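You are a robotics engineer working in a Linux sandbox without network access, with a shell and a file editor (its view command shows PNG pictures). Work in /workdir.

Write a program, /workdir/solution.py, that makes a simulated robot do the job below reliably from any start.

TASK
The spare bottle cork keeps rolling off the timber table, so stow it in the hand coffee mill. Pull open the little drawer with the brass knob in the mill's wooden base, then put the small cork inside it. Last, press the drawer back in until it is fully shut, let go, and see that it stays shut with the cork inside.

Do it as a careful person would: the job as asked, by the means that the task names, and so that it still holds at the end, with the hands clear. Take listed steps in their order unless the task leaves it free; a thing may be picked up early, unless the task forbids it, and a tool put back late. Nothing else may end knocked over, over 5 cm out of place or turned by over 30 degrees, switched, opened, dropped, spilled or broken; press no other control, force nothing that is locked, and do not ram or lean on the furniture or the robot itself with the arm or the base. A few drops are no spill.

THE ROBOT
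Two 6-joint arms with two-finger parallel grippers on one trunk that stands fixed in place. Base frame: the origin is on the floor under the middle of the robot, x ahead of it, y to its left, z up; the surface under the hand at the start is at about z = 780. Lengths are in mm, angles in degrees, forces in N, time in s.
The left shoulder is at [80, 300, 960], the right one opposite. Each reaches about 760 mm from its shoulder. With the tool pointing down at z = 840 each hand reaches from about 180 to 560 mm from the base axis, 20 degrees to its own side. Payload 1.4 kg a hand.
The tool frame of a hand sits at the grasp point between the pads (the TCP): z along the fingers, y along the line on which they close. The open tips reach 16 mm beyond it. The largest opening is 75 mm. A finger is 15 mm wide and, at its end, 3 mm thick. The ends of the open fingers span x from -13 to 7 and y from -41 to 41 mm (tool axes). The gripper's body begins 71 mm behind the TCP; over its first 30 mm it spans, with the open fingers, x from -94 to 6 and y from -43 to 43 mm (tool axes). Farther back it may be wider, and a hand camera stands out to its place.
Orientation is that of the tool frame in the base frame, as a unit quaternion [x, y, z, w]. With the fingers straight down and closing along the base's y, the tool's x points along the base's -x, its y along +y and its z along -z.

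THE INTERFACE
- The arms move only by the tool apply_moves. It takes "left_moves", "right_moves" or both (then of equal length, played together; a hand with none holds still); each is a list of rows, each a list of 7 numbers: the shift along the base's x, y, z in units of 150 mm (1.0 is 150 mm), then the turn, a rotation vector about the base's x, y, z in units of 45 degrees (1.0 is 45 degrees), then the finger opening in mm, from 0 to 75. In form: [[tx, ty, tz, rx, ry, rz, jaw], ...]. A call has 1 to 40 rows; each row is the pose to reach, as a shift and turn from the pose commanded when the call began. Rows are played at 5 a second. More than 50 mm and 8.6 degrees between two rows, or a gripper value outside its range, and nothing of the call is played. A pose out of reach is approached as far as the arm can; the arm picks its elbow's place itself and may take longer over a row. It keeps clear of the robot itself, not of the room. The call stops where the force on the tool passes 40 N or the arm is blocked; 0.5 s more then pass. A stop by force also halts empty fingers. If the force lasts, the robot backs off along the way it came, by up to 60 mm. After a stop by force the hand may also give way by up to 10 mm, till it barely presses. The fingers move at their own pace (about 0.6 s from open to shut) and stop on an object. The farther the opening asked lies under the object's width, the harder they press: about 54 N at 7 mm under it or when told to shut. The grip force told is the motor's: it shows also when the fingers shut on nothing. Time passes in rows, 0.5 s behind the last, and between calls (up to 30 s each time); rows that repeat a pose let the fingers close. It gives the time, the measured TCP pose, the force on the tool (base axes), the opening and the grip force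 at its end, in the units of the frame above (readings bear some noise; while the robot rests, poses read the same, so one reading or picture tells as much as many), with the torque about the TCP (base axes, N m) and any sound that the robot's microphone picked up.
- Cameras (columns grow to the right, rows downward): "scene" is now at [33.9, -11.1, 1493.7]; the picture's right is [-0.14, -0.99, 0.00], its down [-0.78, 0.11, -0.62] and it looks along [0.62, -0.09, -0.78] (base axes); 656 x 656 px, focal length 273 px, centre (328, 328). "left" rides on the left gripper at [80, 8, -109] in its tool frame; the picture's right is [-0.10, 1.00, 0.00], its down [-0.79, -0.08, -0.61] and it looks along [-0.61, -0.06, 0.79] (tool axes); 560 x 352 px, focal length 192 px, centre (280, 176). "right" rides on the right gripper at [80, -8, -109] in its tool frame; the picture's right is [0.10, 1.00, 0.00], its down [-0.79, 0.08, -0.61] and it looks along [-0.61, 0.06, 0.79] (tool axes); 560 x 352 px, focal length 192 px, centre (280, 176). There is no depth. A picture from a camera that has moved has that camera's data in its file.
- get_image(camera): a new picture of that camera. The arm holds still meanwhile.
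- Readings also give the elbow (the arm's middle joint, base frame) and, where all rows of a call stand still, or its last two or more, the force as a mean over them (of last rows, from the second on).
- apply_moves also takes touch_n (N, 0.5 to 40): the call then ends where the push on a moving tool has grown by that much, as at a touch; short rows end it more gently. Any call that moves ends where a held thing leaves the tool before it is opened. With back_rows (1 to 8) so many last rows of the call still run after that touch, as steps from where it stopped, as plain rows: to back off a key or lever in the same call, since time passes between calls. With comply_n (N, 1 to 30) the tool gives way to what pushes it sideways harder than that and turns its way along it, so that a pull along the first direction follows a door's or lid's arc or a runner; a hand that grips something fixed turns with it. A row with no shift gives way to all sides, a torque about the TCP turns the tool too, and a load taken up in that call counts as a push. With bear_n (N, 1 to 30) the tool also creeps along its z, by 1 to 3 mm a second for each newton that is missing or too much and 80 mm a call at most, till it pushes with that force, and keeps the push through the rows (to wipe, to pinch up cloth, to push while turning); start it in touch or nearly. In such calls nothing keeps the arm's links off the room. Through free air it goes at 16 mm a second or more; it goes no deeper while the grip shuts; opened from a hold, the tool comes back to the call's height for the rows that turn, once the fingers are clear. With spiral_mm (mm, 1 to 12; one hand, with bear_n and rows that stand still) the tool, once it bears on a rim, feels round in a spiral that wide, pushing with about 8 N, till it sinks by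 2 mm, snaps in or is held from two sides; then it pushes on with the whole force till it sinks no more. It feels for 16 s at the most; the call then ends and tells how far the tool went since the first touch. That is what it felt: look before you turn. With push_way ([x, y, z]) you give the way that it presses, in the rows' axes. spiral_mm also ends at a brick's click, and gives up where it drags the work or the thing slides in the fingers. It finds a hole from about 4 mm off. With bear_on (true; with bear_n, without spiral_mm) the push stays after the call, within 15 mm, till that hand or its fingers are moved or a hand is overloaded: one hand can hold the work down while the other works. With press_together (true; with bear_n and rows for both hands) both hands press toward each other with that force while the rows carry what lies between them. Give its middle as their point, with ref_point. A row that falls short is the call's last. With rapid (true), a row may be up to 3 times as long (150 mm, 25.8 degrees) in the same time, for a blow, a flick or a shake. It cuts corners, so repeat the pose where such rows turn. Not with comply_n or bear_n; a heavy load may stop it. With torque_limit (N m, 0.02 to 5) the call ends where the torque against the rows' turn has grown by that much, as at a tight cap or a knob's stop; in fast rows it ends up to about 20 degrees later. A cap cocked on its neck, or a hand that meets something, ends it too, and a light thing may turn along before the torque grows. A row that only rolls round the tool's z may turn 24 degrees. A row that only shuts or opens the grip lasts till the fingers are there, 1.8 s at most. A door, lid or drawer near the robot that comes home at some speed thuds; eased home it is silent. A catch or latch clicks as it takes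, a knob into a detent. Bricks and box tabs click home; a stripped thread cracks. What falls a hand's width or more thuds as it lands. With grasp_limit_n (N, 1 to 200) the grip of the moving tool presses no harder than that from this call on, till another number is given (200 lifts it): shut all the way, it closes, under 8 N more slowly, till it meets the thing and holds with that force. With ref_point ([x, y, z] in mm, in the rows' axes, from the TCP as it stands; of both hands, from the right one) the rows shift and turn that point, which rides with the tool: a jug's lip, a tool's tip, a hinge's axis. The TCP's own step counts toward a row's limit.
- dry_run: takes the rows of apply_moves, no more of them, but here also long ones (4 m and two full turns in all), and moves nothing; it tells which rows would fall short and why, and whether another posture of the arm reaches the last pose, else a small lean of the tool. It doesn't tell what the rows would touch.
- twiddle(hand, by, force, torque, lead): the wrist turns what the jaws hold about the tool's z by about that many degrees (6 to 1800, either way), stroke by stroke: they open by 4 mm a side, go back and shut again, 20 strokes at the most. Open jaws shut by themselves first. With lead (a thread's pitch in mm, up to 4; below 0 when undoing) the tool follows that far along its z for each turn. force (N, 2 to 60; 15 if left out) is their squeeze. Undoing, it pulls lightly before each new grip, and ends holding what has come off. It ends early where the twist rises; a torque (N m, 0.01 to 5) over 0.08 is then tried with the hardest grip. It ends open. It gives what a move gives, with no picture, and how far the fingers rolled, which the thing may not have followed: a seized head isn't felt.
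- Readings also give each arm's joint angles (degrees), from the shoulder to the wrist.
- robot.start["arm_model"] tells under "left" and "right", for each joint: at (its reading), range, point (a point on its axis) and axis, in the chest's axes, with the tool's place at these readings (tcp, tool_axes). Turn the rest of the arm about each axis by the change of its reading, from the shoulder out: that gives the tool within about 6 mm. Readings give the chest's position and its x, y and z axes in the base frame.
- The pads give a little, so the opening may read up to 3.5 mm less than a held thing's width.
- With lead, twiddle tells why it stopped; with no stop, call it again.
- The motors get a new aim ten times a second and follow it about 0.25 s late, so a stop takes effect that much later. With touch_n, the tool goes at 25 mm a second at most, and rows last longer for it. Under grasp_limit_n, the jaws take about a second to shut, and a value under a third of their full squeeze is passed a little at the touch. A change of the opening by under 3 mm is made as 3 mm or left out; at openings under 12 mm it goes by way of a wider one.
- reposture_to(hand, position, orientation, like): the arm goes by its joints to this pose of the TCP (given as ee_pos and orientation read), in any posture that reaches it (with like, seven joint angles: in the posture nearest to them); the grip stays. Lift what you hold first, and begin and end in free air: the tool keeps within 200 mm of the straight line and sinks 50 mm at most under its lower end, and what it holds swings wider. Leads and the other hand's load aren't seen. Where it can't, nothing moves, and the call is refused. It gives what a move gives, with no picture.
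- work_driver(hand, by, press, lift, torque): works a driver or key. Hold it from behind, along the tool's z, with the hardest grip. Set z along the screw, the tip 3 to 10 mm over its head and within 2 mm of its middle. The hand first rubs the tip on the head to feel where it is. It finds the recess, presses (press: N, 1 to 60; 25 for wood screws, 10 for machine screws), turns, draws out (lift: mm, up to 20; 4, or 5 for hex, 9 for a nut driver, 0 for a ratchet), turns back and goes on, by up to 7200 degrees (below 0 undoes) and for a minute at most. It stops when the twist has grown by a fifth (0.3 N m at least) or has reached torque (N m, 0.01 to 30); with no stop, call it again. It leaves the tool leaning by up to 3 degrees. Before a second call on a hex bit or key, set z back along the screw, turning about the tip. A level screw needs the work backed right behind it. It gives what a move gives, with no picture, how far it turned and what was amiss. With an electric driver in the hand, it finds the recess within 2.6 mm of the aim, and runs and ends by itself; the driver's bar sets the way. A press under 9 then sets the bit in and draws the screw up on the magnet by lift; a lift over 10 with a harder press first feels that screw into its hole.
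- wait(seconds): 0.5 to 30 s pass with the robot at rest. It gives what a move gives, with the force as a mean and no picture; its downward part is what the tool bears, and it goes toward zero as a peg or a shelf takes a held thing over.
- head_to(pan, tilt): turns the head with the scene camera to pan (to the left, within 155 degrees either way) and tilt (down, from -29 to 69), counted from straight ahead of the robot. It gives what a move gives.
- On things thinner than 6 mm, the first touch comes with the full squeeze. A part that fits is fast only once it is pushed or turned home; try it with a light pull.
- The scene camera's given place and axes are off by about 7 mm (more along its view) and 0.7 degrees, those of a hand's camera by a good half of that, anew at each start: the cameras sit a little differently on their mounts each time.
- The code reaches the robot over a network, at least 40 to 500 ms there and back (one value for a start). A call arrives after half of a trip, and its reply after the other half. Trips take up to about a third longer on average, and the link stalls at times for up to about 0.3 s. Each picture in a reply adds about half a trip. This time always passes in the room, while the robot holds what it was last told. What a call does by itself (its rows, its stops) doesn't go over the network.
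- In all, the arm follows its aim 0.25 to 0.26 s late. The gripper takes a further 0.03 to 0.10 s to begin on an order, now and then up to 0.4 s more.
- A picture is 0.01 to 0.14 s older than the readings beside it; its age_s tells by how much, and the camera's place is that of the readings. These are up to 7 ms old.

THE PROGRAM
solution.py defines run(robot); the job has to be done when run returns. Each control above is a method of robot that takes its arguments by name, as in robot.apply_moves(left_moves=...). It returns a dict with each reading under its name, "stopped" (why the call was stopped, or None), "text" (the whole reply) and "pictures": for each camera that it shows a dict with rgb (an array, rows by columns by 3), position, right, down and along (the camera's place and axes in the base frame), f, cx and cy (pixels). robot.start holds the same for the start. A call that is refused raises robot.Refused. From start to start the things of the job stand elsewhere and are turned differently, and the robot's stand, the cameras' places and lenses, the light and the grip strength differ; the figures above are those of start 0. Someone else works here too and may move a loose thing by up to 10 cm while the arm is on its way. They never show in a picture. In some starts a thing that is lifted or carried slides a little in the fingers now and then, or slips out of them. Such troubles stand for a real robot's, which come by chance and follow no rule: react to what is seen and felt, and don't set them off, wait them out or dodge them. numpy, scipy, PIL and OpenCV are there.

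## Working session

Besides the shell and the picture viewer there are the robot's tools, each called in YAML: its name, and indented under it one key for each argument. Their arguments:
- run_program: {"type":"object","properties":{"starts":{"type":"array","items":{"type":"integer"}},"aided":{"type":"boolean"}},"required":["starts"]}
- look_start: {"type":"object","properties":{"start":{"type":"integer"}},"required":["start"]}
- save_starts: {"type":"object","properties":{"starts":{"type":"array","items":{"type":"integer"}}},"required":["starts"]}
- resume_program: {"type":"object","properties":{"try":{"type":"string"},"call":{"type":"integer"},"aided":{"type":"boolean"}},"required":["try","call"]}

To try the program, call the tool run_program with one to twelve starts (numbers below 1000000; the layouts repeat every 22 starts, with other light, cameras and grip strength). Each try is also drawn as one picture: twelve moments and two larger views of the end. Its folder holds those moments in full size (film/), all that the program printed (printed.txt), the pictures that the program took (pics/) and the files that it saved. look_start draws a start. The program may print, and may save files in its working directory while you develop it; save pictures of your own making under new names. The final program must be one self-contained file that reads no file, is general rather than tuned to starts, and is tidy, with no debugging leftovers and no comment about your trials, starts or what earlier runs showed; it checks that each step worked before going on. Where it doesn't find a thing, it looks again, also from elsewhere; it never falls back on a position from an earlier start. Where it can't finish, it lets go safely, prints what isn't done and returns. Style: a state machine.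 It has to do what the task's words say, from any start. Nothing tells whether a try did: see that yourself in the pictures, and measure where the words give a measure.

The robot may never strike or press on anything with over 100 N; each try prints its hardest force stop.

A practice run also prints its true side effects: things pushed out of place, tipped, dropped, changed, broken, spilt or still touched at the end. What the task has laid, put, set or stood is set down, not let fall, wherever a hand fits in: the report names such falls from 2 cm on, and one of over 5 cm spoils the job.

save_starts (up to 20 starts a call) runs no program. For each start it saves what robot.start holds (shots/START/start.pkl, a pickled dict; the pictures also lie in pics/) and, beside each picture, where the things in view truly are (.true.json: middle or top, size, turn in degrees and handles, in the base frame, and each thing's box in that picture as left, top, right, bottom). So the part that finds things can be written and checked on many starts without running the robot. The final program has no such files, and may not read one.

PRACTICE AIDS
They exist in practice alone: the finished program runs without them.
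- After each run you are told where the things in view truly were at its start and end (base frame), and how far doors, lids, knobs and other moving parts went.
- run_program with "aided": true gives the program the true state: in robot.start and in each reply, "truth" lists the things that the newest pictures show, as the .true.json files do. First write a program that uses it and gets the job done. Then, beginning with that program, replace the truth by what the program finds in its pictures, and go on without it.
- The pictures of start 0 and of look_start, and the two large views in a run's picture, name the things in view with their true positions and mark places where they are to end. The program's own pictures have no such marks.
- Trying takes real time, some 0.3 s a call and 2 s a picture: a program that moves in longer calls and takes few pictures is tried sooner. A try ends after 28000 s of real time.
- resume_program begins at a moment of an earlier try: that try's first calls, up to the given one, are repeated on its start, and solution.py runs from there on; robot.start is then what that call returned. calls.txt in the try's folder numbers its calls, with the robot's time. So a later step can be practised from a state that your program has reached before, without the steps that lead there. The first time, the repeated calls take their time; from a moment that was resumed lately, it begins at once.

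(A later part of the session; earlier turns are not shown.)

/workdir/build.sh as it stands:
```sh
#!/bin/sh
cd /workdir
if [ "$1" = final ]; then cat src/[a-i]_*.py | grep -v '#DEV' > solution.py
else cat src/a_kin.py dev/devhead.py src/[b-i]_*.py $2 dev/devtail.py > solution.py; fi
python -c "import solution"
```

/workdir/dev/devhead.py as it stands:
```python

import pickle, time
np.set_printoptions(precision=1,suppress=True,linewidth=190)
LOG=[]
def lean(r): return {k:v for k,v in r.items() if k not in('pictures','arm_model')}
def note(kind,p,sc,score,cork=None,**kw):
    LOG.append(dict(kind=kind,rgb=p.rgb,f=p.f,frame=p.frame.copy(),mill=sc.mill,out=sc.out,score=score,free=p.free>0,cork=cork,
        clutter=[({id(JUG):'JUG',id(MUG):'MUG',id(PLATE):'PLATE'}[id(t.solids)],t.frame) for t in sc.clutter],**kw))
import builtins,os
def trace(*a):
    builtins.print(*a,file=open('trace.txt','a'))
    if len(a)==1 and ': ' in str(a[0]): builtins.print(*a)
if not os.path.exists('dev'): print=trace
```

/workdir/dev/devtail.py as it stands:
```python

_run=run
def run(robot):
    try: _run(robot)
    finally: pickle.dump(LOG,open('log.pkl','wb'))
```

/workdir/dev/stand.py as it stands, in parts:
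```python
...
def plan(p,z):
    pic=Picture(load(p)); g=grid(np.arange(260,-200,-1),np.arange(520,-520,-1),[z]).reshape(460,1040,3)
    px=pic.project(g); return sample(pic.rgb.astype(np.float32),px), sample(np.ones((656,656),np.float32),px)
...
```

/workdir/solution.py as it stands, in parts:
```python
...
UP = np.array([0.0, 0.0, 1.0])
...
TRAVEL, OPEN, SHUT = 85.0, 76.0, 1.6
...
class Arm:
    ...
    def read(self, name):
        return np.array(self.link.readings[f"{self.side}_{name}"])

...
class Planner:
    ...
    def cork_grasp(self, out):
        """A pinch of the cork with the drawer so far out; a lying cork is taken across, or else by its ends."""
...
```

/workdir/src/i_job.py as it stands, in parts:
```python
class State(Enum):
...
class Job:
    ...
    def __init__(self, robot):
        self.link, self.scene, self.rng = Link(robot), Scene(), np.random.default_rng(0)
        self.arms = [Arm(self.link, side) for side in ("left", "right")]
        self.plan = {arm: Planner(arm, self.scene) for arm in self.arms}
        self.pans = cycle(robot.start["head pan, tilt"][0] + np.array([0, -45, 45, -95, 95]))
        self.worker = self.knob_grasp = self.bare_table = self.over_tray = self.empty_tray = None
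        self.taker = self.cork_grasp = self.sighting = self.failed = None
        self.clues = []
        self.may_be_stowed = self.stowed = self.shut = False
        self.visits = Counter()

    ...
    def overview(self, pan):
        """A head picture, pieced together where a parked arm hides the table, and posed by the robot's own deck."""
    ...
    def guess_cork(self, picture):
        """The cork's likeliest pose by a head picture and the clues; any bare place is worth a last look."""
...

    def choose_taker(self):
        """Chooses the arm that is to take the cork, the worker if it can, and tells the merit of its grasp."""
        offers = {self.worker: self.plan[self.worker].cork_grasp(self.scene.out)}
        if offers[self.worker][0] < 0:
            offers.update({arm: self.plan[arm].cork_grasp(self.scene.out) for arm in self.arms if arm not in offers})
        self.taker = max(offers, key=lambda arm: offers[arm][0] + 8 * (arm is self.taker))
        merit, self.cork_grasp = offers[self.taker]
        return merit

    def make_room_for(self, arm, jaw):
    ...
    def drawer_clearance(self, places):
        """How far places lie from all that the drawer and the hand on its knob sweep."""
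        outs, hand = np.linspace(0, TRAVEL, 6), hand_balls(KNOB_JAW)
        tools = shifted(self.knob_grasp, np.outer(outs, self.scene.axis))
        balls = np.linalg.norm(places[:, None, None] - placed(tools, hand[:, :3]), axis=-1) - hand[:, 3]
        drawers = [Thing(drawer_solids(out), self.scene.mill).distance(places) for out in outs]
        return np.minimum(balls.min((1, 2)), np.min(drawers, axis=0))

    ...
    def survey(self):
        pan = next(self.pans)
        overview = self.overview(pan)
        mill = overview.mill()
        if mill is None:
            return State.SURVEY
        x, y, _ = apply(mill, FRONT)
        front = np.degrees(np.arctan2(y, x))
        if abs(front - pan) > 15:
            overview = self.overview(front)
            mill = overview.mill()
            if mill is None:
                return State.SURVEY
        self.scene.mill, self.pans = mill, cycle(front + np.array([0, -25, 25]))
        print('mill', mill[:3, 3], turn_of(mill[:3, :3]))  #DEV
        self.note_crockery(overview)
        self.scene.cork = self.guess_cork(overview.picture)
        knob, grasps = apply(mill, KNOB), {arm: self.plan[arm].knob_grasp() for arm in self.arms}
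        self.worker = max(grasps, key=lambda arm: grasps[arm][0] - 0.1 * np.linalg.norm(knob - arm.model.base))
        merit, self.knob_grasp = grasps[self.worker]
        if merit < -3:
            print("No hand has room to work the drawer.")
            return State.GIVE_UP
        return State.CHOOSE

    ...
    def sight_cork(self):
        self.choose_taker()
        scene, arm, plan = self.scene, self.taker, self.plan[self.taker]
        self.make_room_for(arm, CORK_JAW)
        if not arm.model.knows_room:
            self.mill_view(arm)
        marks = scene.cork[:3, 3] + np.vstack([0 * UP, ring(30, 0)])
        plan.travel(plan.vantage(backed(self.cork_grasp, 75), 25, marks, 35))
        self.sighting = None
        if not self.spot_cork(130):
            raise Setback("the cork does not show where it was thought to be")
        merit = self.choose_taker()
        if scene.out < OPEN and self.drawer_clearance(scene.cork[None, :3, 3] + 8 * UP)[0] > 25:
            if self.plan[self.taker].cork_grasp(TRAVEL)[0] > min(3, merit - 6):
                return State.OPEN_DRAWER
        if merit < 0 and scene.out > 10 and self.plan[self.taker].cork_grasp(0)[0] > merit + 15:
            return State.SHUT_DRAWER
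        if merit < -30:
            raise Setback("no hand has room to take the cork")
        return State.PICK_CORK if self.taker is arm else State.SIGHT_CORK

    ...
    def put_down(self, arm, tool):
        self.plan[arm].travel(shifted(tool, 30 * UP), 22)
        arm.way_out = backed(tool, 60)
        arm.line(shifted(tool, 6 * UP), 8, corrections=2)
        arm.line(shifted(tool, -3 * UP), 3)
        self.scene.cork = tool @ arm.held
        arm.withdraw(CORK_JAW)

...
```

```bash
cd /workdir && grep -v "slide\|line err\|route room" runs/029_start82687/trace.txt | cut -c1-220
```

```text
left mount 0.8249519807567325 [  85.    11.2 -113.7]
right mount 0.8220408666136526 [  79.2   -7.3 -112.1]
== RAISE_ARMS 0.0 1
== SURVEY 9.4 1
posture left [-45.  10.  75.  70.  90.   0.] 900 0
posture right [-45.  10.  75.  70.  90.   0.] 900 0
deck [-0.2  1.8 10.5  0.1 -0.2 -0.7] 0.7818943171975092
mill [630.  250.2 780. ] [  0.    0.  -90.6]
clutter [(2, np.float64(19.0), [726.0, -154.0], 166), (2, np.float64(170.0), [393.0, 251.0], -92), (2, np.float64(80.0), [532.0, -247.0], -108), (2, np.float64(80.0), [422.0, -104.0], -128)]
cork candidates [(0.72, [516.0, -74.0], 1), (0.23, [480.0, -68.0], 0), (0.2, [624.0, 48.0], 1)]
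   plan left knob_grasp 20.1 [53.6 23.9 -0.  -0.4] [ 28.1  60.4  72.8   6.2 134.3 -67.5]
   plan right knob_grasp 19.3 [58.2 26.1 -3.5 -0.2] [ 37.7  75.   50.2  -6.7  97.3 105.7]
== CHOOSE 16.4 4
== SIGHT_CORK 16.4 4
   plan left cork_grasp 16.7 [-95.7  44.8] [ 31.   67.9  45.1  43.7  50.1 -56. ]
   plan left vantage -6.7 [-57.1 -26.1  52.8   4.5  13.  -17.7] [21.8 42.6 52.9 68.5 87.4 -7.5]
drawer out 0.25 0.48617175668807266 0.5782375908352881
fix 0.56 [-0.5  8.  -1.4  2.3  3.7 -3.1]
   plan left vantage 0.3 [-5.  -7.9  0.4  0.8 -0.9  0.3] [ 27.6  54.5  58.   42.5  50.1 -57.2]
cork seen 7.9 [-8. -8. -2.] [0. 0. 1.] [515.8 -73.7 795. ]
   plan left cork_grasp 2.1 [-101.    42.7] [ 31.8  67.7  45.8  41.4  46.7 -57.6]
   plan left cork_grasp 0.7 [-98.6  42.5] [ 31.9  65.   51.4  36.1  47.5 -54.3]
== OPEN_DRAWER 34.0 10
   plan left vantage -4.7 [-68.6 -13.   45.5  -3.5   8.2 -15.3] [19.3 29.3 73.7 50.4 81.6 -1.5]
drawer out -0.5 0.5601372674505125 0.5933384735023498
fix 0.61 [-3.  -2.7 -2.1  0.2 -0.8  0.1]
   plan left knob_grasp 20.1 [53.5 24.9  0.1 -0.9] [ 28.5  59.1  74.5   3.9 135.5 -63.5]
fix 0.6 [-1.1 -0.4  2.3 -0.5 -1.5 -0.4]
== CHOOSE 71.8 16
== CHECK_OPEN 71.8 16
   plan left vantage -8.7 [-80.2 -35.3  91.9 -64.3  -1.9  74.2] [ 8.5 33.8 57.2 33.6 87.8 93. ]
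drawer out 83.0 0.6103954213216922 0.4820752877083013
fix 0.59 [-3.1 -3.2 -3.2  0.8 -0.3 -0.9]
== CHOOSE 80.7 19
== SIGHT_CORK 80.7 19
   plan left cork_grasp 0.6 [-98.3  42.9] [ 31.5  66.2  49.   37.9  47.6 -54. ]
   plan left vantage -1.6 [-34.4  16.6  -1.6  -1.1  -1.   -2.3] [ 26.   45.9  75.3  37.3  44.3 -63.8]
cork seen 11.3 [-3. -3.  0.] [0. 0. 1.] [508.  -82.  792.7]
   plan left cork_grasp -5.4 [-99.7  42. ] [ 31.7  66.7  48.3  38.4  46.3 -55. ]
   plan right cork_grasp 15.8 [-16.9  84.7] [24.  63.5 47.9 64.6 93.5 40.8]
== SIGHT_CORK 90.9 23
   plan left cork_grasp -5.4 [-99.6  42. ] [ 31.7  66.6  48.4  38.3  46.4 -54.9]
   plan right cork_grasp 15.7 [-17.3  84.5] [24.  63.2 48.5 64.2 93.6 41.1]
   plan right vantage -0.4 [  1.   -1.8   1.7  15.9 -18.7 -21.9] [ 38.2  28.5  83.   15.5 102.8  15.3]
drawer out 85.25 0.5895690401803279 0.5068685555625718
fix 0.61 [-5.   2.6 -1.6  0.6 -0.4 -3.3]
   plan right vantage -1.7 [ 3.7 -5.8  7.5 -1.4 -9.4  0.9] [23.7 55.  41.1 71.5 96.6 36.8]
cork seen 12.5 [ 6. 11. -2.] [0. 0. 1.] [505.2 -85.4 792.9]
   plan left cork_grasp 10.0 [-96.4  44.2] [ 31.1  64.9  51.4  36.5  49.3 -52.7]
== SIGHT_CORK 113.1 29
   plan left cork_grasp 10.1 [-96.6  44.2] [ 31.1  65.1  51.   36.9  49.2 -53. ]
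   plan left vantage -1.0 [-28.8  12.6   3.7   0.6  -0.5  -1.9] [ 26.2  47.1  71.7  39.9  47.4 -61.8]
cork seen 5.5 [ -6. -14.  -0.] [0. 0. 1.] [511.3 -74.5 791.2]
   plan left cork_grasp -8.1 [-100.   42.] [ 31.9  67.8  46.4  39.2  46.3 -55.1]
   plan right cork_grasp 13.1 [-20.4  83.6] [22.9 63.7 47.4 64.2 92.5 40.6]
== SIGHT_CORK 128.5 32
   plan left cork_grasp -8.1 [-100.   42.] [ 31.9  67.8  46.4  39.2  46.3 -55.1]
   plan right cork_grasp 13.2 [-20.7  83.5] [22.9 63.6 47.6 64.1 92.6 40.9]
   plan right vantage -1.7 [ 9.9 -4.3  5.1  0.  -9.9 -0.3] [23.2 53.4 45.1 67.6 96.4 40.8]
cork seen 12.2 [ 5. 15.  2.] [0. 0. 1.] [505.5 -88.5 791. ]
   plan left cork_grasp 10.1 [-96.9  43.9] [ 31.   64.6  51.8  36.6  48.8 -53.3]
== SIGHT_CORK 144.6 36
   plan left cork_grasp 10.1 [-97.   43.8] [ 31.   64.7  51.6  36.8  48.7 -53.5]
   plan left vantage -1.0 [-28.7  13.4   3.3  -0.7   0.4  -0.8] [ 25.4  47.   71.6  39.7  45.6 -61. ]
cork seen 5.2 [ -5. -13.  -1.] [0. 0. 1.] [510.1 -73.6 792.7]
   plan left cork_grasp -7.1 [-100.   42.] [ 31.8  67.5  47.   39.1  46.2 -55.4]
   plan right cork_grasp 13.2 [-19.5  83.7] [23.  64.  46.7 64.6 92.4 39.9]
== SIGHT_CORK 159.2 40
   plan left cork_grasp -7.1 [-100.   42.] [ 31.8  67.5  47.   39.1  46.2 -55.3]
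   plan right cork_grasp 13.0 [42.7 83.1] [ 25.2  64.1  46.5  62.9  86.1 -19.8]
   plan right vantage -1.7 [ 4.   6.5  7.2  8.  -7.4 -0.3] [ 24.7  51.9  47.   64.6  81.9 -19.2]
cork seen 7.9 [ 3. 15.  5.] [0. 0. 1.] [505.4 -86.9 791.3]
   plan left cork_grasp 12.3 [-96.7  43.5] [ 30.8  63.3  53.7  35.8  48.4 -53.2]
== SIGHT_CORK 176.3 43
   plan left cork_grasp 12.1 [-96.4  43.4] [ 30.8  63.   54.4  35.   48.4 -52.8]
   plan left vantage -0.7 [-25.4  11.5   4.   -0.8  -0.4   0.4] [ 25.2  45.8  73.2  36.7  45.9 -58.9]
cork seen 5.5 [ -3. -17.  -5.] [0. 0. 1.] [508.9 -71.5 796.2]
   plan left cork_grasp -8.0 [-100.   42.] [ 31.9  67.9  46.3  39.3  46.3 -55.2]
   plan right cork_grasp 13.1 [-20.6  83.6] [22.8 63.7 47.3 64.3 92.5 40.8]
== SIGHT_CORK 190.6 47
   plan left cork_grasp -8.0 [-100.1   42. ] [ 31.9  67.9  46.3  39.4  46.3 -55.2]
   plan right cork_grasp 13.1 [-20.6  83.4] [22.9 63.5 47.7 64.  92.7 40.9]
   plan right vantage -1.7 [ 9.8 -6.4  4.7  0.  -9.   1.6] [23.2 54.7 43.  69.  95.8 39.1]
cork seen 11.9 [ 5. 15.  1.] [0. 0. 1.] [505.5 -88.4 791. ]
   plan left cork_grasp 10.4 [-96.8  44.2] [ 31.1  65.   51.   37.1  49.1 -53.4]
== SIGHT_CORK 207.3 51
   plan left cork_grasp 10.2 [-96.4  44.3] [ 31.1  64.7  51.8  36.5  49.3 -52.8]
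   plan left vantage -0.9 [-29.1  11.8   1.8  -1.8  -1.5  -1.4] [ 25.8  45.1  75.5  35.3  45.9 -60.6]
cork seen 6.5 [ -5. -12.   1.] [0. 0. 1.] [510.8 -73.7 791.7]
   plan left cork_grasp -4.8 [-99.3  42. ] [ 31.7  66.7  48.4  38.   46.5 -54.6]
   plan right cork_grasp 13.9 [-18.8  82.9] [23.3 63.4 47.5 63.8 92.9 39.5]
== SIGHT_CORK 222.1 54
   plan left cork_grasp -4.8 [-99.5  42. ] [ 31.7  66.9  48.   38.4  46.4 -54.9]
   plan right cork_grasp 14.0 [-18.7  82.8] [23.4 63.2 47.9 63.5 93.  39.3]
   plan right vantage -1.7 [ 8.8 -2.   7.7 -0.5 -8.7  1.1] [24.2 54.9 41.6 70.2 96.8 38.5]
cork seen 12.4 [ 4. 12. -1.] [0. 0. 1.] [505.9 -85.8 792.5]
   plan left cork_grasp 9.6 [-96.9  44.1] [ 31.1  64.8  51.5  37.   49.  -53.5]
== SIGHT_CORK 238.5 58
   plan left cork_grasp 9.5 [-96.8  44.1] [ 31.1  64.6  51.9  36.6  49.  -53.3]
   plan left vantage -0.9 [-27.5  13.5   4.3  -0.8  -0.1  -1.4] [ 25.5  46.6  72.   39.6  45.9 -61.6]
cork seen 6.3 [ -5. -16.  -1.] [0. 0. 1.] [510.  -73.4 792. ]
   plan left cork_grasp -8.9 [-100.2   42. ] [ 32.   68.3  45.7  39.7  46.2 -55.4]
   plan right cork_grasp 13.0 [-21.2  83.6] [22.8 63.5 47.9 64.  92.6 41.3]
== GIVE_UP 252.8 62
fix 0.6 [ 3.1  0.4  0.1  0.6 -0.2  0.1]
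   plan left vantage -5.0 [-56.5 -33.8  64.6  -5.3   8.5  -8.9] [19.3 35.5 59.5 58.  82.6  5.1]
drawer out 0.0 0.5380442227520283 0.5831210429669383
fix 0.6 [ 3.2  3.4  0.9 -0.8  0.4  0. ]
== RETIRE 300.1 67
Not done: the cork is not seen to be in the drawer.
```

```bash
cd /workdir && python - <<'E'
p='src/i_job.py'; s=open(p).read()
def rep(a,b,n=1):
    global s
    assert s.count(a)==n,(a,s.count(a))
    s=s.replace(a,b)
rep('''        self.clues = []
        self.may_be_stowed = self.stowed = self.shut = False
''','''        self.clues, self.swaps = [], 0
        self.cork_first = self.may_be_stowed = self.stowed = self.shut = False
''')
rep('''    def choose_taker(self):
        """Chooses the arm that is to take the cork, the worker if it can, and tells the merit of its grasp."""
        offers = {self.worker: self.plan[self.worker].cork_grasp(self.scene.out)}
        if offers[self.worker][0] < 0:
            offers.update({arm: self.plan[arm].cork_grasp(self.scene.out) for arm in self.arms if arm not in offers})
        self.taker = max(offers, key=lambda arm: offers[arm][0] + 8 * (arm is self.taker))
        merit, self.cork_grasp = offers[self.taker]
        return merit
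''','''    def note_cork(self, frame):
        """Notes a new place of the cork, for which the arm and the order of work are yet to be chosen."""
        self.scene.cork, self.taker, self.swaps, self.cork_first = frame, None, 0, False

    def choose_taker(self):
        """Chooses the arm that is to take the cork, at first the worker, and tells the merit of its grasp.

        The two hands see the cork in slightly different places, so each change of arms needs a better reason.
        """
        first = self.taker or self.worker
        offers = {first: self.plan[first].cork_grasp(self.scene.out)}
        if offers[first][0] < 0:
            offers.update({arm: self.plan[arm].cork_grasp(self.scene.out) for arm in self.arms if arm is not first})
        best = max(offers, key=lambda arm: offers[arm][0] + 8 * self.swaps * (arm is self.taker))
        self.taker, self.swaps = best, self.swaps + (best is not self.taker)
        merit, self.cork_grasp = offers[best]
        return merit
''')
rep("self.scene.cork = self.guess_cork(overview.picture)","self.note_cork(self.guess_cork(overview.picture))",2)
rep("self.scene.cork = tool @ arm.held","self.note_cork(tool @ arm.held)")
rep('''        if scene.out < OPEN and self.drawer_clearance(scene.cork[None, :3, 3] + 8 * UP)[0] > 25:
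''','''        if scene.out < OPEN and not self.cork_first and self.drawer_clearance(scene.cork[None, :3, 3] + 8 * UP)[0] > 25:
''')
rep('''cork_grasp(0)[0] > merit + 15:
            return State.SHUT_DRAWER''','''cork_grasp(0)[0] > merit + 15:
            self.cork_first = True
            return State.SHUT_DRAWER''')
open(p,'w').write(s)
E
grep -n "self.taker" src/i_job.py; ./build.sh final; awk 'length>120' solution.py; ./build.sh dev; python -c "print([ (s, s%22) for s in (82687,160087,460644)])"; ls runs | sed 's/.*start//' | sort -n | uniq | awk '{print $1%22": "$1}' | sort -n | awk -F: '{a[$1]=a[$1] $2} END{for(k in a) print k":"a[k]}' | sort -n
```

```text
35:        self.taker = self.cork_grasp = self.sighting = self.failed = None
185:        scene, picture = self.scene, self.taker.look()
201:        self.scene.cork, self.taker, self.swaps, self.cork_first = frame, None, 0, False
208:        first = self.taker or self.worker
212:        best = max(offers, key=lambda arm: offers[arm][0] + 8 * self.swaps * (arm is self.taker))
213:        self.taker, self.swaps = best, self.swaps + (best is not self.taker)
302:        scene, arm, plan = self.scene, self.taker, self.plan[self.taker]
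313:            if self.plan[self.taker].cork_grasp(TRAVEL)[0] > min(3, merit - 6):
315:        if merit < 0 and scene.out > 10 and self.plan[self.taker].cork_grasp(0)[0] > merit + 15:
320:        return State.PICK_CORK if self.taker is arm else State.SIGHT_CORK
340:        scene, arm, grasp = self.scene, self.taker, self.cork_grasp
[(82687, 11), (160087, 15), (460644, 8)]
0: 0 22 44 685674 700238
1: 141219 190235 45 67 735351
2: 2 249988 447856 46
3: 3 41275 47 500085 96671
4: 4 400096 454018 48 904358
5: 160649 49 5 964529
6: 181990 345296 400054 50 6
7: 29 51 7 968359
8: 349962 460644 52 8
9: 31 356519 53 624963 872925 9
10: 10 1000 300024 300046 32 400080 54 634864 76 786862 869780 900008
11: 11 300025 543587 55 82687 839663
12: 12 256686 300026 56
13: 13 35 57 862149 971445
14: 14 205758 2500 336284 400018 535604 58 777010
15: 15 160087 384553 400041 59 856673 999013
16: 159648 16 60 801960
17: 17 39 61 667937
18: 18 329050 62
19: 10007 106279 19 41 631551
20: 115212 20 40016 42
21: 123001 202861 21 43
```

run_program:
  starts: [82687,839663,336284,181990,786862,999013]

```text
start 82687: the program ran to its end; ended at 249 s after 104 calls; force stops 0; side effects: none; picture: runs/030_start82687/film.png
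truly, at the start (base frame, mm): coffee mill drawer middle [630.0, 220.0, 818.0], slid to 0.0 (shut 0.0, open 85.0); cork middle [515.0, -74.0, 795.0], turned 163.0 degrees; enamel mug middle [526.0, -261.0, 820.0], turned -104.0 degrees; juice jug middle [390.0, 228.0, 865.0], turned 90.0 degrees; enamel mug middle [411.0, -118.0, 820.0], turned -126.0 degrees; coffee mill grind screw middle [630.0, 197.0, 896.0], turned to -0.0 degrees (shut 0.0, open 120.0); orange half middle [708.0, -193.0, 804.0], turned 0.0 degrees; coffee mill crank middle [709.0, 250.0, 957.0], turned to -0.0 degrees (shut 0.0, open 360.0); orange half middle [708.0, -117.0, 804.0], turned 0.0 degrees; enamel plate middle [730.0, -155.0, 789.0], turned 0.0 degrees; orange half middle [774.0, -155.0, 804.0], turned 0.0 degrees
truly, at the end (base frame, mm): coffee mill drawer middle [630.0, 220.0, 818.0], slid to 0.0 (shut 0.0, open 85.0); juice jug middle [390.0, 228.0, 865.0], turned 90.0 degrees
truly, parts that move: coffee mill drawer slides from 0 (shut) to 85 (open) mm: 0 at the start, 0 to 84.5 on the way, 0 at the end; coffee mill grind screw turns from 0 (shut) to 120 (open) degrees: -0 at the start, -0 to -0 on the way, -0 at the end; coffee mill crank turns from 0 (shut) to 360 (open) degrees: -0 at the start, -0 to -0 on the way, -0 at the end; citrus press ram slides from 0 (shut) to 60 (open) mm: -0 at the start, -0 to -0 on the way, -0 at the end; citrus press lever turns from 0 (shut) to 100 (open) degrees: -0 at the start, -0 to -0 on the way, -0 at the end

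start 839663: the program ran to its end; ended at 272 s after 103 calls; force stops 0; side effects: none; picture: runs/030_start839663/film.png
truly, at the start (base frame, mm): coffee mill drawer middle [630.0, 220.0, 818.0], slid to 0.0 (shut 0.0, open 85.0); cork middle [515.0, -74.0, 795.0], turned 163.0 degrees; enamel mug middle [526.0, -261.0, 820.0], turned -104.0 degrees; juice jug middle [390.0, 228.0, 865.0], turned 90.0 degrees; enamel mug middle [411.0, -118.0, 820.0], turned -126.0 degrees; coffee mill grind screw middle [630.0, 197.0, 896.0], turned to -0.0 degrees (shut 0.0, open 120.0); orange half middle [708.0, -193.0, 804.0], turned 0.0 degrees; coffee mill crank middle [709.0, 250.0, 957.0], turned to -0.0 degrees (shut 0.0, open 360.0); orange half middle [708.0, -117.0, 804.0], turned 0.0 degrees; enamel plate middle [730.0, -155.0, 789.0], turned 0.0 degrees; orange half middle [774.0, -155.0, 804.0], turned 0.0 degrees
truly, at the end (base frame, mm): coffee mill drawer middle [630.0, 220.0, 818.0], slid to 0.0 (shut 0.0, open 85.0); juice jug middle [390.0, 228.0, 865.0], turned 90.0 degrees
truly, parts that move: coffee mill drawer slides from 0 (shut) to 85 (open) mm: 0 at the start, 0 to 83.5 on the way, 0 at the end; coffee mill grind screw turns from 0 (shut) to 120 (open) degrees: -0 at the start, -0 to -0 on the way, -0 at the end; coffee mill crank turns from 0 (shut) to 360 (open) degrees: -0 at the start, -0 to -0 on the way, -0 at the end; citrus press ram slides from 0 (shut) to 60 (open) mm: -0 at the start, -0 to -0 on the way, -0 at the end; citrus press lever turns from 0 (shut) to 100 (open) degrees: -0 at the start, -0 to -0 on the way, -0 at the end

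start 336284: the program ran to its end; ended at 217 s after 102 calls; force stops 0; side effects: none; picture: runs/030_start336284/film.png
truly, at the start (base frame, mm): coffee mill drawer middle [630.0, 220.0, 818.0], slid to 0.0 (shut 0.0, open 85.0); cork middle [569.0, 127.0, 795.0], turned -50.0 degrees; coffee mill drawer top [630.0, 242.0, 798.0], turned 0.0 degrees; juice jug middle [390.0, 228.0, 865.0], turned 90.0 degrees; enamel mug middle [526.0, -169.0, 820.0], turned -104.0 degrees; enamel mug middle [411.0, -26.0, 820.0], turned -126.0 degrees; coffee mill grind screw middle [630.0, 197.0, 896.0], turned to -0.0 degrees (shut 0.0, open 120.0); coffee mill crank middle [709.0, 250.0, 957.0], turned to -0.0 degrees (shut 0.0, open 360.0); orange half middle [708.0, -101.0, 804.0], turned 0.0 degrees; enamel plate middle [730.0, -63.0, 789.0], turned 0.0 degrees; orange half middle [708.0, -25.0, 804.0], turned 0.0 degrees
truly, at the end (base frame, mm): coffee mill drawer middle [630.0, 220.0, 818.0], slid to 0.0 (shut 0.0, open 85.0); juice jug middle [390.0, 228.0, 865.0], turned 90.0 degrees
truly, parts that move: coffee mill drawer slides from 0 (shut) to 85 (open) mm: 0 at the start, 0 to 85 on the way, 0 at the end; coffee mill grind screw turns from 0 (shut) to 120 (open) degrees: -0 at the start, -0 to -0 on the way, -0 at the end; coffee mill crank turns from 0 (shut) to 360 (open) degrees: -0 at the start, -0 to -0 on the way, -0 at the end; citrus press ram slides from 0 (shut) to 60 (open) mm: -0 at the start, -0 to -0 on the way, -0 at the end

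start 181990: the program ran to its end; ended at 302 s after 114 calls; force stops 0; side effects: none; picture: runs/030_start181990/film.png
truly, at the start (base frame, mm): coffee mill drawer middle [630.0, 220.0, 818.0], slid to 0.0 (shut 0.0, open 85.0); cork middle [604.0, -144.0, 795.0], turned 22.0 degrees; enamel mug middle [526.0, -296.0, 820.0], turned -104.0 degrees; juice jug middle [390.0, 228.0, 865.0], turned 90.0 degrees; enamel mug middle [411.0, -153.0, 820.0], turned -126.0 degrees; coffee mill grind screw middle [630.0, 197.0, 896.0], turned to -0.0 degrees (shut 0.0, open 120.0); orange half middle [708.0, -228.0, 804.0], turned 0.0 degrees; orange half middle [708.0, -152.0, 804.0], turned 0.0 degrees; enamel plate middle [730.0, -190.0, 789.0], turned 0.0 degrees; coffee mill crank middle [709.0, 250.0, 957.0], turned to -0.0 degrees (shut 0.0, open 360.0); orange half middle [774.0, -190.0, 804.0], turned 0.0 degrees
truly, at the end (base frame, mm): coffee mill drawer middle [630.0, 220.0, 818.0], slid to 0.0 (shut 0.0, open 85.0); juice jug middle [390.0, 228.0, 865.0], turned 90.0 degrees; enamel mug middle [526.0, -296.0, 820.0], turned -104.0 degrees
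truly, parts that move: coffee mill drawer slides from 0 (shut) to 85 (open) mm: 0 at the start, 0 to 85 on the way, 0 at the end; coffee mill grind screw turns from 0 (shut) to 120 (open) degrees: -0 at the start, -0 to -0 on the way, -0 at the end; coffee mill crank turns from 0 (shut) to 360 (open) degrees: -0 at the start, -0 to -0 on the way, -0 at the end; citrus press ram slides from 0 (shut) to 60 (open) mm: -0 at the start, -0 to -0 on the way, -0 at the end; citrus press lever turns from 0 (shut) to 100 (open) degrees: -0 at the start, -0 to -0 on the way, -0 at the end
sight_cork: the cork does not show where it was thought to be
sight_cork: the cork does not show where it was thought to be

start 786862: the program ran to its end; ended at 212 s after 91 calls; force stops 0; side effects: none; picture: runs/030_start786862/film.png
truly, at the start (base frame, mm): coffee mill drawer middle [270.0, -680.0, 818.0], slid to 0.0 (shut 0.0, open 85.0); cork middle [72.0, -578.0, 795.0], turned -125.0 degrees; juice jug middle [278.0, -440.0, 865.0], turned 0.0 degrees; coffee mill grind screw middle [247.0, -680.0, 896.0], turned to -0.0 degrees (shut 0.0, open 120.0)
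truly, at the end (base frame, mm): coffee mill drawer middle [270.0, -680.0, 818.0], slid to -0.0 (shut 0.0, open 85.0); coffee mill grind screw middle [247.0, -680.0, 896.0], turned to -0.0 degrees (shut 0.0, open 120.0); coffee mill crank middle [300.0, -759.0, 957.0], turned to -0.0 degrees (shut 0.0, open 360.0); juice jug middle [278.0, -440.0, 865.0], turned 0.0 degrees; citrus press ram middle [270.0, -970.0, 1006.0], slid to -0.0 (shut 0.0, open 60.0); enamel mug middle [-48.0, -461.0, 820.0], turned 144.0 degrees
truly, parts that move: coffee mill drawer slides from 0 (shut) to 85 (open) mm: 0 at the start, 0 to 85 on the way, -0 at the end; coffee mill grind screw turns from 0 (shut) to 120 (open) degrees: -0 at the start, -0 to -0 on the way, -0 at the end; coffee mill crank turns from 0 (shut) to 360 (open) degrees: -0 at the start, -0 to -0 on the way, -0 at the end; citrus press ram slides from 0 (shut) to 60 (open) mm: -0 at the start, -0 to -0 on the way, -0 at the end; citrus press lever turns from 0 (shut) to 100 (open) degrees: -0 at the start, -0 to -0 on the way, -0 at the end

start 999013: the program ran to its end; ended at 258 s after 106 calls; force stops 0; side effects: none; picture: runs/030_start999013/film.png
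truly, at the start (base frame, mm): coffee mill drawer middle [630.0, 220.0, 818.0], slid to 0.0 (shut 0.0, open 85.0); cork middle [588.0, -137.0, 795.0], turned 2.0 degrees; enamel mug middle [526.0, -239.0, 820.0], turned -104.0 degrees; juice jug middle [390.0, 228.0, 865.0], turned 90.0 degrees; enamel mug middle [411.0, -96.0, 820.0], turned -126.0 degrees; coffee mill grind screw middle [630.0, 197.0, 896.0], turned to -0.0 degrees (shut 0.0, open 120.0); orange half middle [708.0, -171.0, 804.0], turned 0.0 degrees; coffee mill crank middle [709.0, 250.0, 957.0], turned to -0.0 degrees (shut 0.0, open 360.0); orange half middle [708.0, -95.0, 804.0], turned 0.0 degrees; enamel plate middle [730.0, -133.0, 789.0], turned 0.0 degrees; orange half middle [774.0, -133.0, 804.0], turned 0.0 degrees
truly, at the end (base frame, mm): coffee mill drawer middle [630.0, 220.0, 818.0], slid to 0.0 (shut 0.0, open 85.0); juice jug middle [390.0, 228.0, 865.0], turned 90.0 degrees; enamel mug middle [526.0, -239.0, 820.0], turned -104.0 degrees
truly, parts that move: coffee mill drawer slides from 0 (shut) to 85 (open) mm: 0 at the start, 0 to 85 on the way, 0 at the end; coffee mill grind screw turns from 0 (shut) to 120 (open) degrees: -0 at the start, -0 to -0 on the way, -0 at the end; coffee mill crank turns from 0 (shut) to 360 (open) degrees: -0 at the start, -0 to -0 on the way, -0 at the end; citrus press ram slides from 0 (shut) to 60 (open) mm: -0 at the start, -0 to -0 on the way, -0 at the end; citrus press lever turns from 0 (shut) to 100 (open) degrees: -0 at the start, -0 to -0 on the way, -0 at the end
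```

```bash
cd /workdir && for d in runs/030_*; do echo $d; grep "^==" $d/trace.txt | grep -v CHOOSE | awk '{printf "%s ", $2} END{print ""}'; cat $d/printed.txt; done; grep -v "slide\|route room" runs/030_start82687/trace.txt | sed -n 34,120p | cut -c1-200
```

```text
runs/030_start181990
RAISE_ARMS SURVEY SIGHT_CORK RECOVER SEEK_CORK SIGHT_CORK RECOVER SEEK_CORK SIGHT_CORK OPEN_DRAWER CHECK_OPEN SIGHT_CORK PICK_CORK SET_CORK_DOWN SIGHT_CORK PICK_CORK STOW_CORK LOOK_IN_DRAWER SHUT_DRAWER CHECK_SHUT RETIRE 
sight_cork: the cork does not show where it was thought to be
sight_cork: the cork does not show where it was thought to be
runs/030_start336284
RAISE_ARMS SURVEY SIGHT_CORK PICK_CORK SET_CORK_DOWN SIGHT_CORK OPEN_DRAWER CHECK_OPEN SIGHT_CORK PICK_CORK STOW_CORK LOOK_IN_DRAWER SHUT_DRAWER CHECK_SHUT RETIRE 
runs/030_start786862
RAISE_ARMS SURVEY SIGHT_CORK OPEN_DRAWER CHECK_OPEN SIGHT_CORK PICK_CORK STOW_CORK LOOK_IN_DRAWER SHUT_DRAWER CHECK_SHUT RETIRE 
runs/030_start82687
RAISE_ARMS SURVEY SIGHT_CORK OPEN_DRAWER CHECK_OPEN SIGHT_CORK PICK_CORK SET_CORK_DOWN SIGHT_CORK PICK_CORK STOW_CORK LOOK_IN_DRAWER SHUT_DRAWER CHECK_SHUT RETIRE 
runs/030_start839663
RAISE_ARMS SURVEY SIGHT_CORK OPEN_DRAWER CHECK_OPEN SIGHT_CORK PICK_CORK SET_CORK_DOWN SIGHT_CORK PICK_CORK STOW_CORK LOOK_IN_DRAWER SHUT_DRAWER CHECK_SHUT RETIRE 
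runs/030_start999013
RAISE_ARMS SURVEY SIGHT_CORK OPEN_DRAWER CHECK_OPEN SIGHT_CORK PICK_CORK SET_CORK_DOWN SIGHT_CORK PICK_CORK STOW_CORK LOOK_IN_DRAWER SHUT_DRAWER CHECK_SHUT RETIRE 
   plan left vantage -8.8 [-64.4 -21.  106.9 -65.7  -4.5  86.8] [  7.5  33.5  54.5  40.5  93.7 102.8]
drawer out 82.75 0.6775585794909619 0.4765826956774514
fix 0.59 [-0.9 -0.3 -3.9 -1.   0.6 -0.7]
== CHOOSE 82.2 22
== SIGHT_CORK 82.2 22
   plan right cork_grasp 14.6 [-17.5  84.9] [24.  63.4 48.6 64.2 93.4 41.4]
   plan right vantage -0.5 [ -0.2  -5.5  -1.5  21.7 -13.2 -21.4] [35.9 27.8 85.3 13.7 94.7 18.6]
drawer out 86.5 0.535033110335489 0.48969490958911344
fix 0.58 [-1.5  0.3 -2.9  0.8  0.1 -2.4]
   plan right vantage -1.7 [ 8.6 -5.7  4.8  0.7 -9.6 -0. ] [23.7 54.4 43.2 69.3 95.5 38.5]
cork seen 13.6 [10. 10. -1.] [0. 0. 1.] [503.9 -85.1 791. ]
   plan right cork_grasp 16.0 [-21.   80.7] [25.1 64.3 46.  63.2 95.7 43.6]
== PICK_CORK 101.8 27
cork seen 9.2 [-4.  0.  4.] [0. 0. 1.] [513.9 -75.5 790. ]
cork seen 14.3 [-2.  0.  2.] [0. 0. 1.] [511.4 -75.8 792.2]
   line err [ 1.  -0.9  3.4  0.  -0.1 -0.5]
   line err [-1.2  0.2 -2.4  0.   0.1 -0.1]
   line err [-1.2  0.2 -2.4  0.   0.1 -0.1]
== CHOOSE 116.5 28
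== SET_CORK_DOWN 116.5 28
   plan right set_down 23.8 [421.6  42.   32.3] [42.7 61.5 50.1 60.2 93.8 29.1]
   line err [ 0.5  1.5  2.2  0.3 -0.2 -0.2]
   line err [ 0.5  1.5  2.2  0.3 -0.2 -0.2]
== CHOOSE 128.1 30
== SIGHT_CORK 128.1 30
   plan left cork_grasp 26.6 [45.5 60. ] [ 41.8  44.5  83.1  49.4 119.4  90.6]
   plan left vantage 1.7 [ 0.6  1.7  0.3 -0.6 -1.2  1. ] [ 46.6  39.2  76.6  63.3 119.8  97.3]
cork seen 8.3 [ 3.  6. -6.] [0. 0. 1.] [422.7  47.8 793.5]
   plan left cork_grasp 26.0 [11.4 60. ] [ 39.5  35.  102.7  20.5 112.6  50.2]
== PICK_CORK 143.3 35
cork seen 10.8 [ 5. -5.  3.] [0. 0. 1.] [425.8  54.  787.8]
cork seen 12.9 [-1.  1. -0.] [0. 0. 1.] [429.6  48.7 791.2]
   line err [-0.7  0.3 -0.1  0.   0.2  0.2]
   line err [-0.7  0.3 -0.1  0.   0.2  0.2]
== CHOOSE 156.8 35
== STOW_CORK 156.8 35
   plan left stowing 3.8 [ 38.2   4.9 -70.3  97.   -0.2  10.4  22.5] [ 19.8  54.   65.9  23.  106.3  -0.9]
fix 0.5 [-1.8 -1.3  0.9 -0.7  1.9 -1.3]
   line err [ 1.7  0.2  2.3 -0.2 -0.3  0.1]
   line err [ 1.7  0.2  2.3 -0.2 -0.3  0.1]
   line err [ 1.1  0.2  0.7  0.  -0.2  0.2]
   line err [ 1.1  0.2  0.7  0.  -0.2  0.2]
== LOOK_IN_DRAWER 172.6 39
drawer out 82.5 0.6737601880010873 0.5229264347443303
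fix 0.62 [ 0.5 -0.2 -1.1 -0.3  0.1 -0.1]
tray change 0.8711484
== CHOOSE 179.5 42
== SHUT_DRAWER 179.5 42
fix 0.57 [ 4.5  1.7 -0.5  1.2  0.2  0.3]
   line err [ 0.6 -0.7  0.8 -0.2 -0.1  0.1]
   line err [ 0.6 -0.7  0.8 -0.2 -0.1  0.1]
   plan left vantage -6.4 [-73.5 -37.9  24.1   9.7 -11.2  30.4] [ 18.7  22.7  83.9  39.7 120.7  29.7]
drawer out 0.0 0.6002373740178341 0.5855093771899524
fix 0.61 [-1.8 -2.  -1.7 -0.2 -0.4 -0.1]
== CHECK_SHUT 229.8 47
   plan left vantage -5.9 [-56.3   6.9  62.   83.  -36.3 -33.7] [ 33.9  23.5 121.5 -47.5 139.2 -87.5]
drawer out 0.75 0.5241308914837958 0.6344496852832313
fix 0.63 [ 0.6  1.9  0.3 -0.3  0.1 -0.2]
== RETIRE 239.7 50
```

```bash
cd /workdir && ./build.sh final && awk 'length>120' solution.py; grep -c DEV solution.py; cp solution.py final_v3.py
```

```text
0
```

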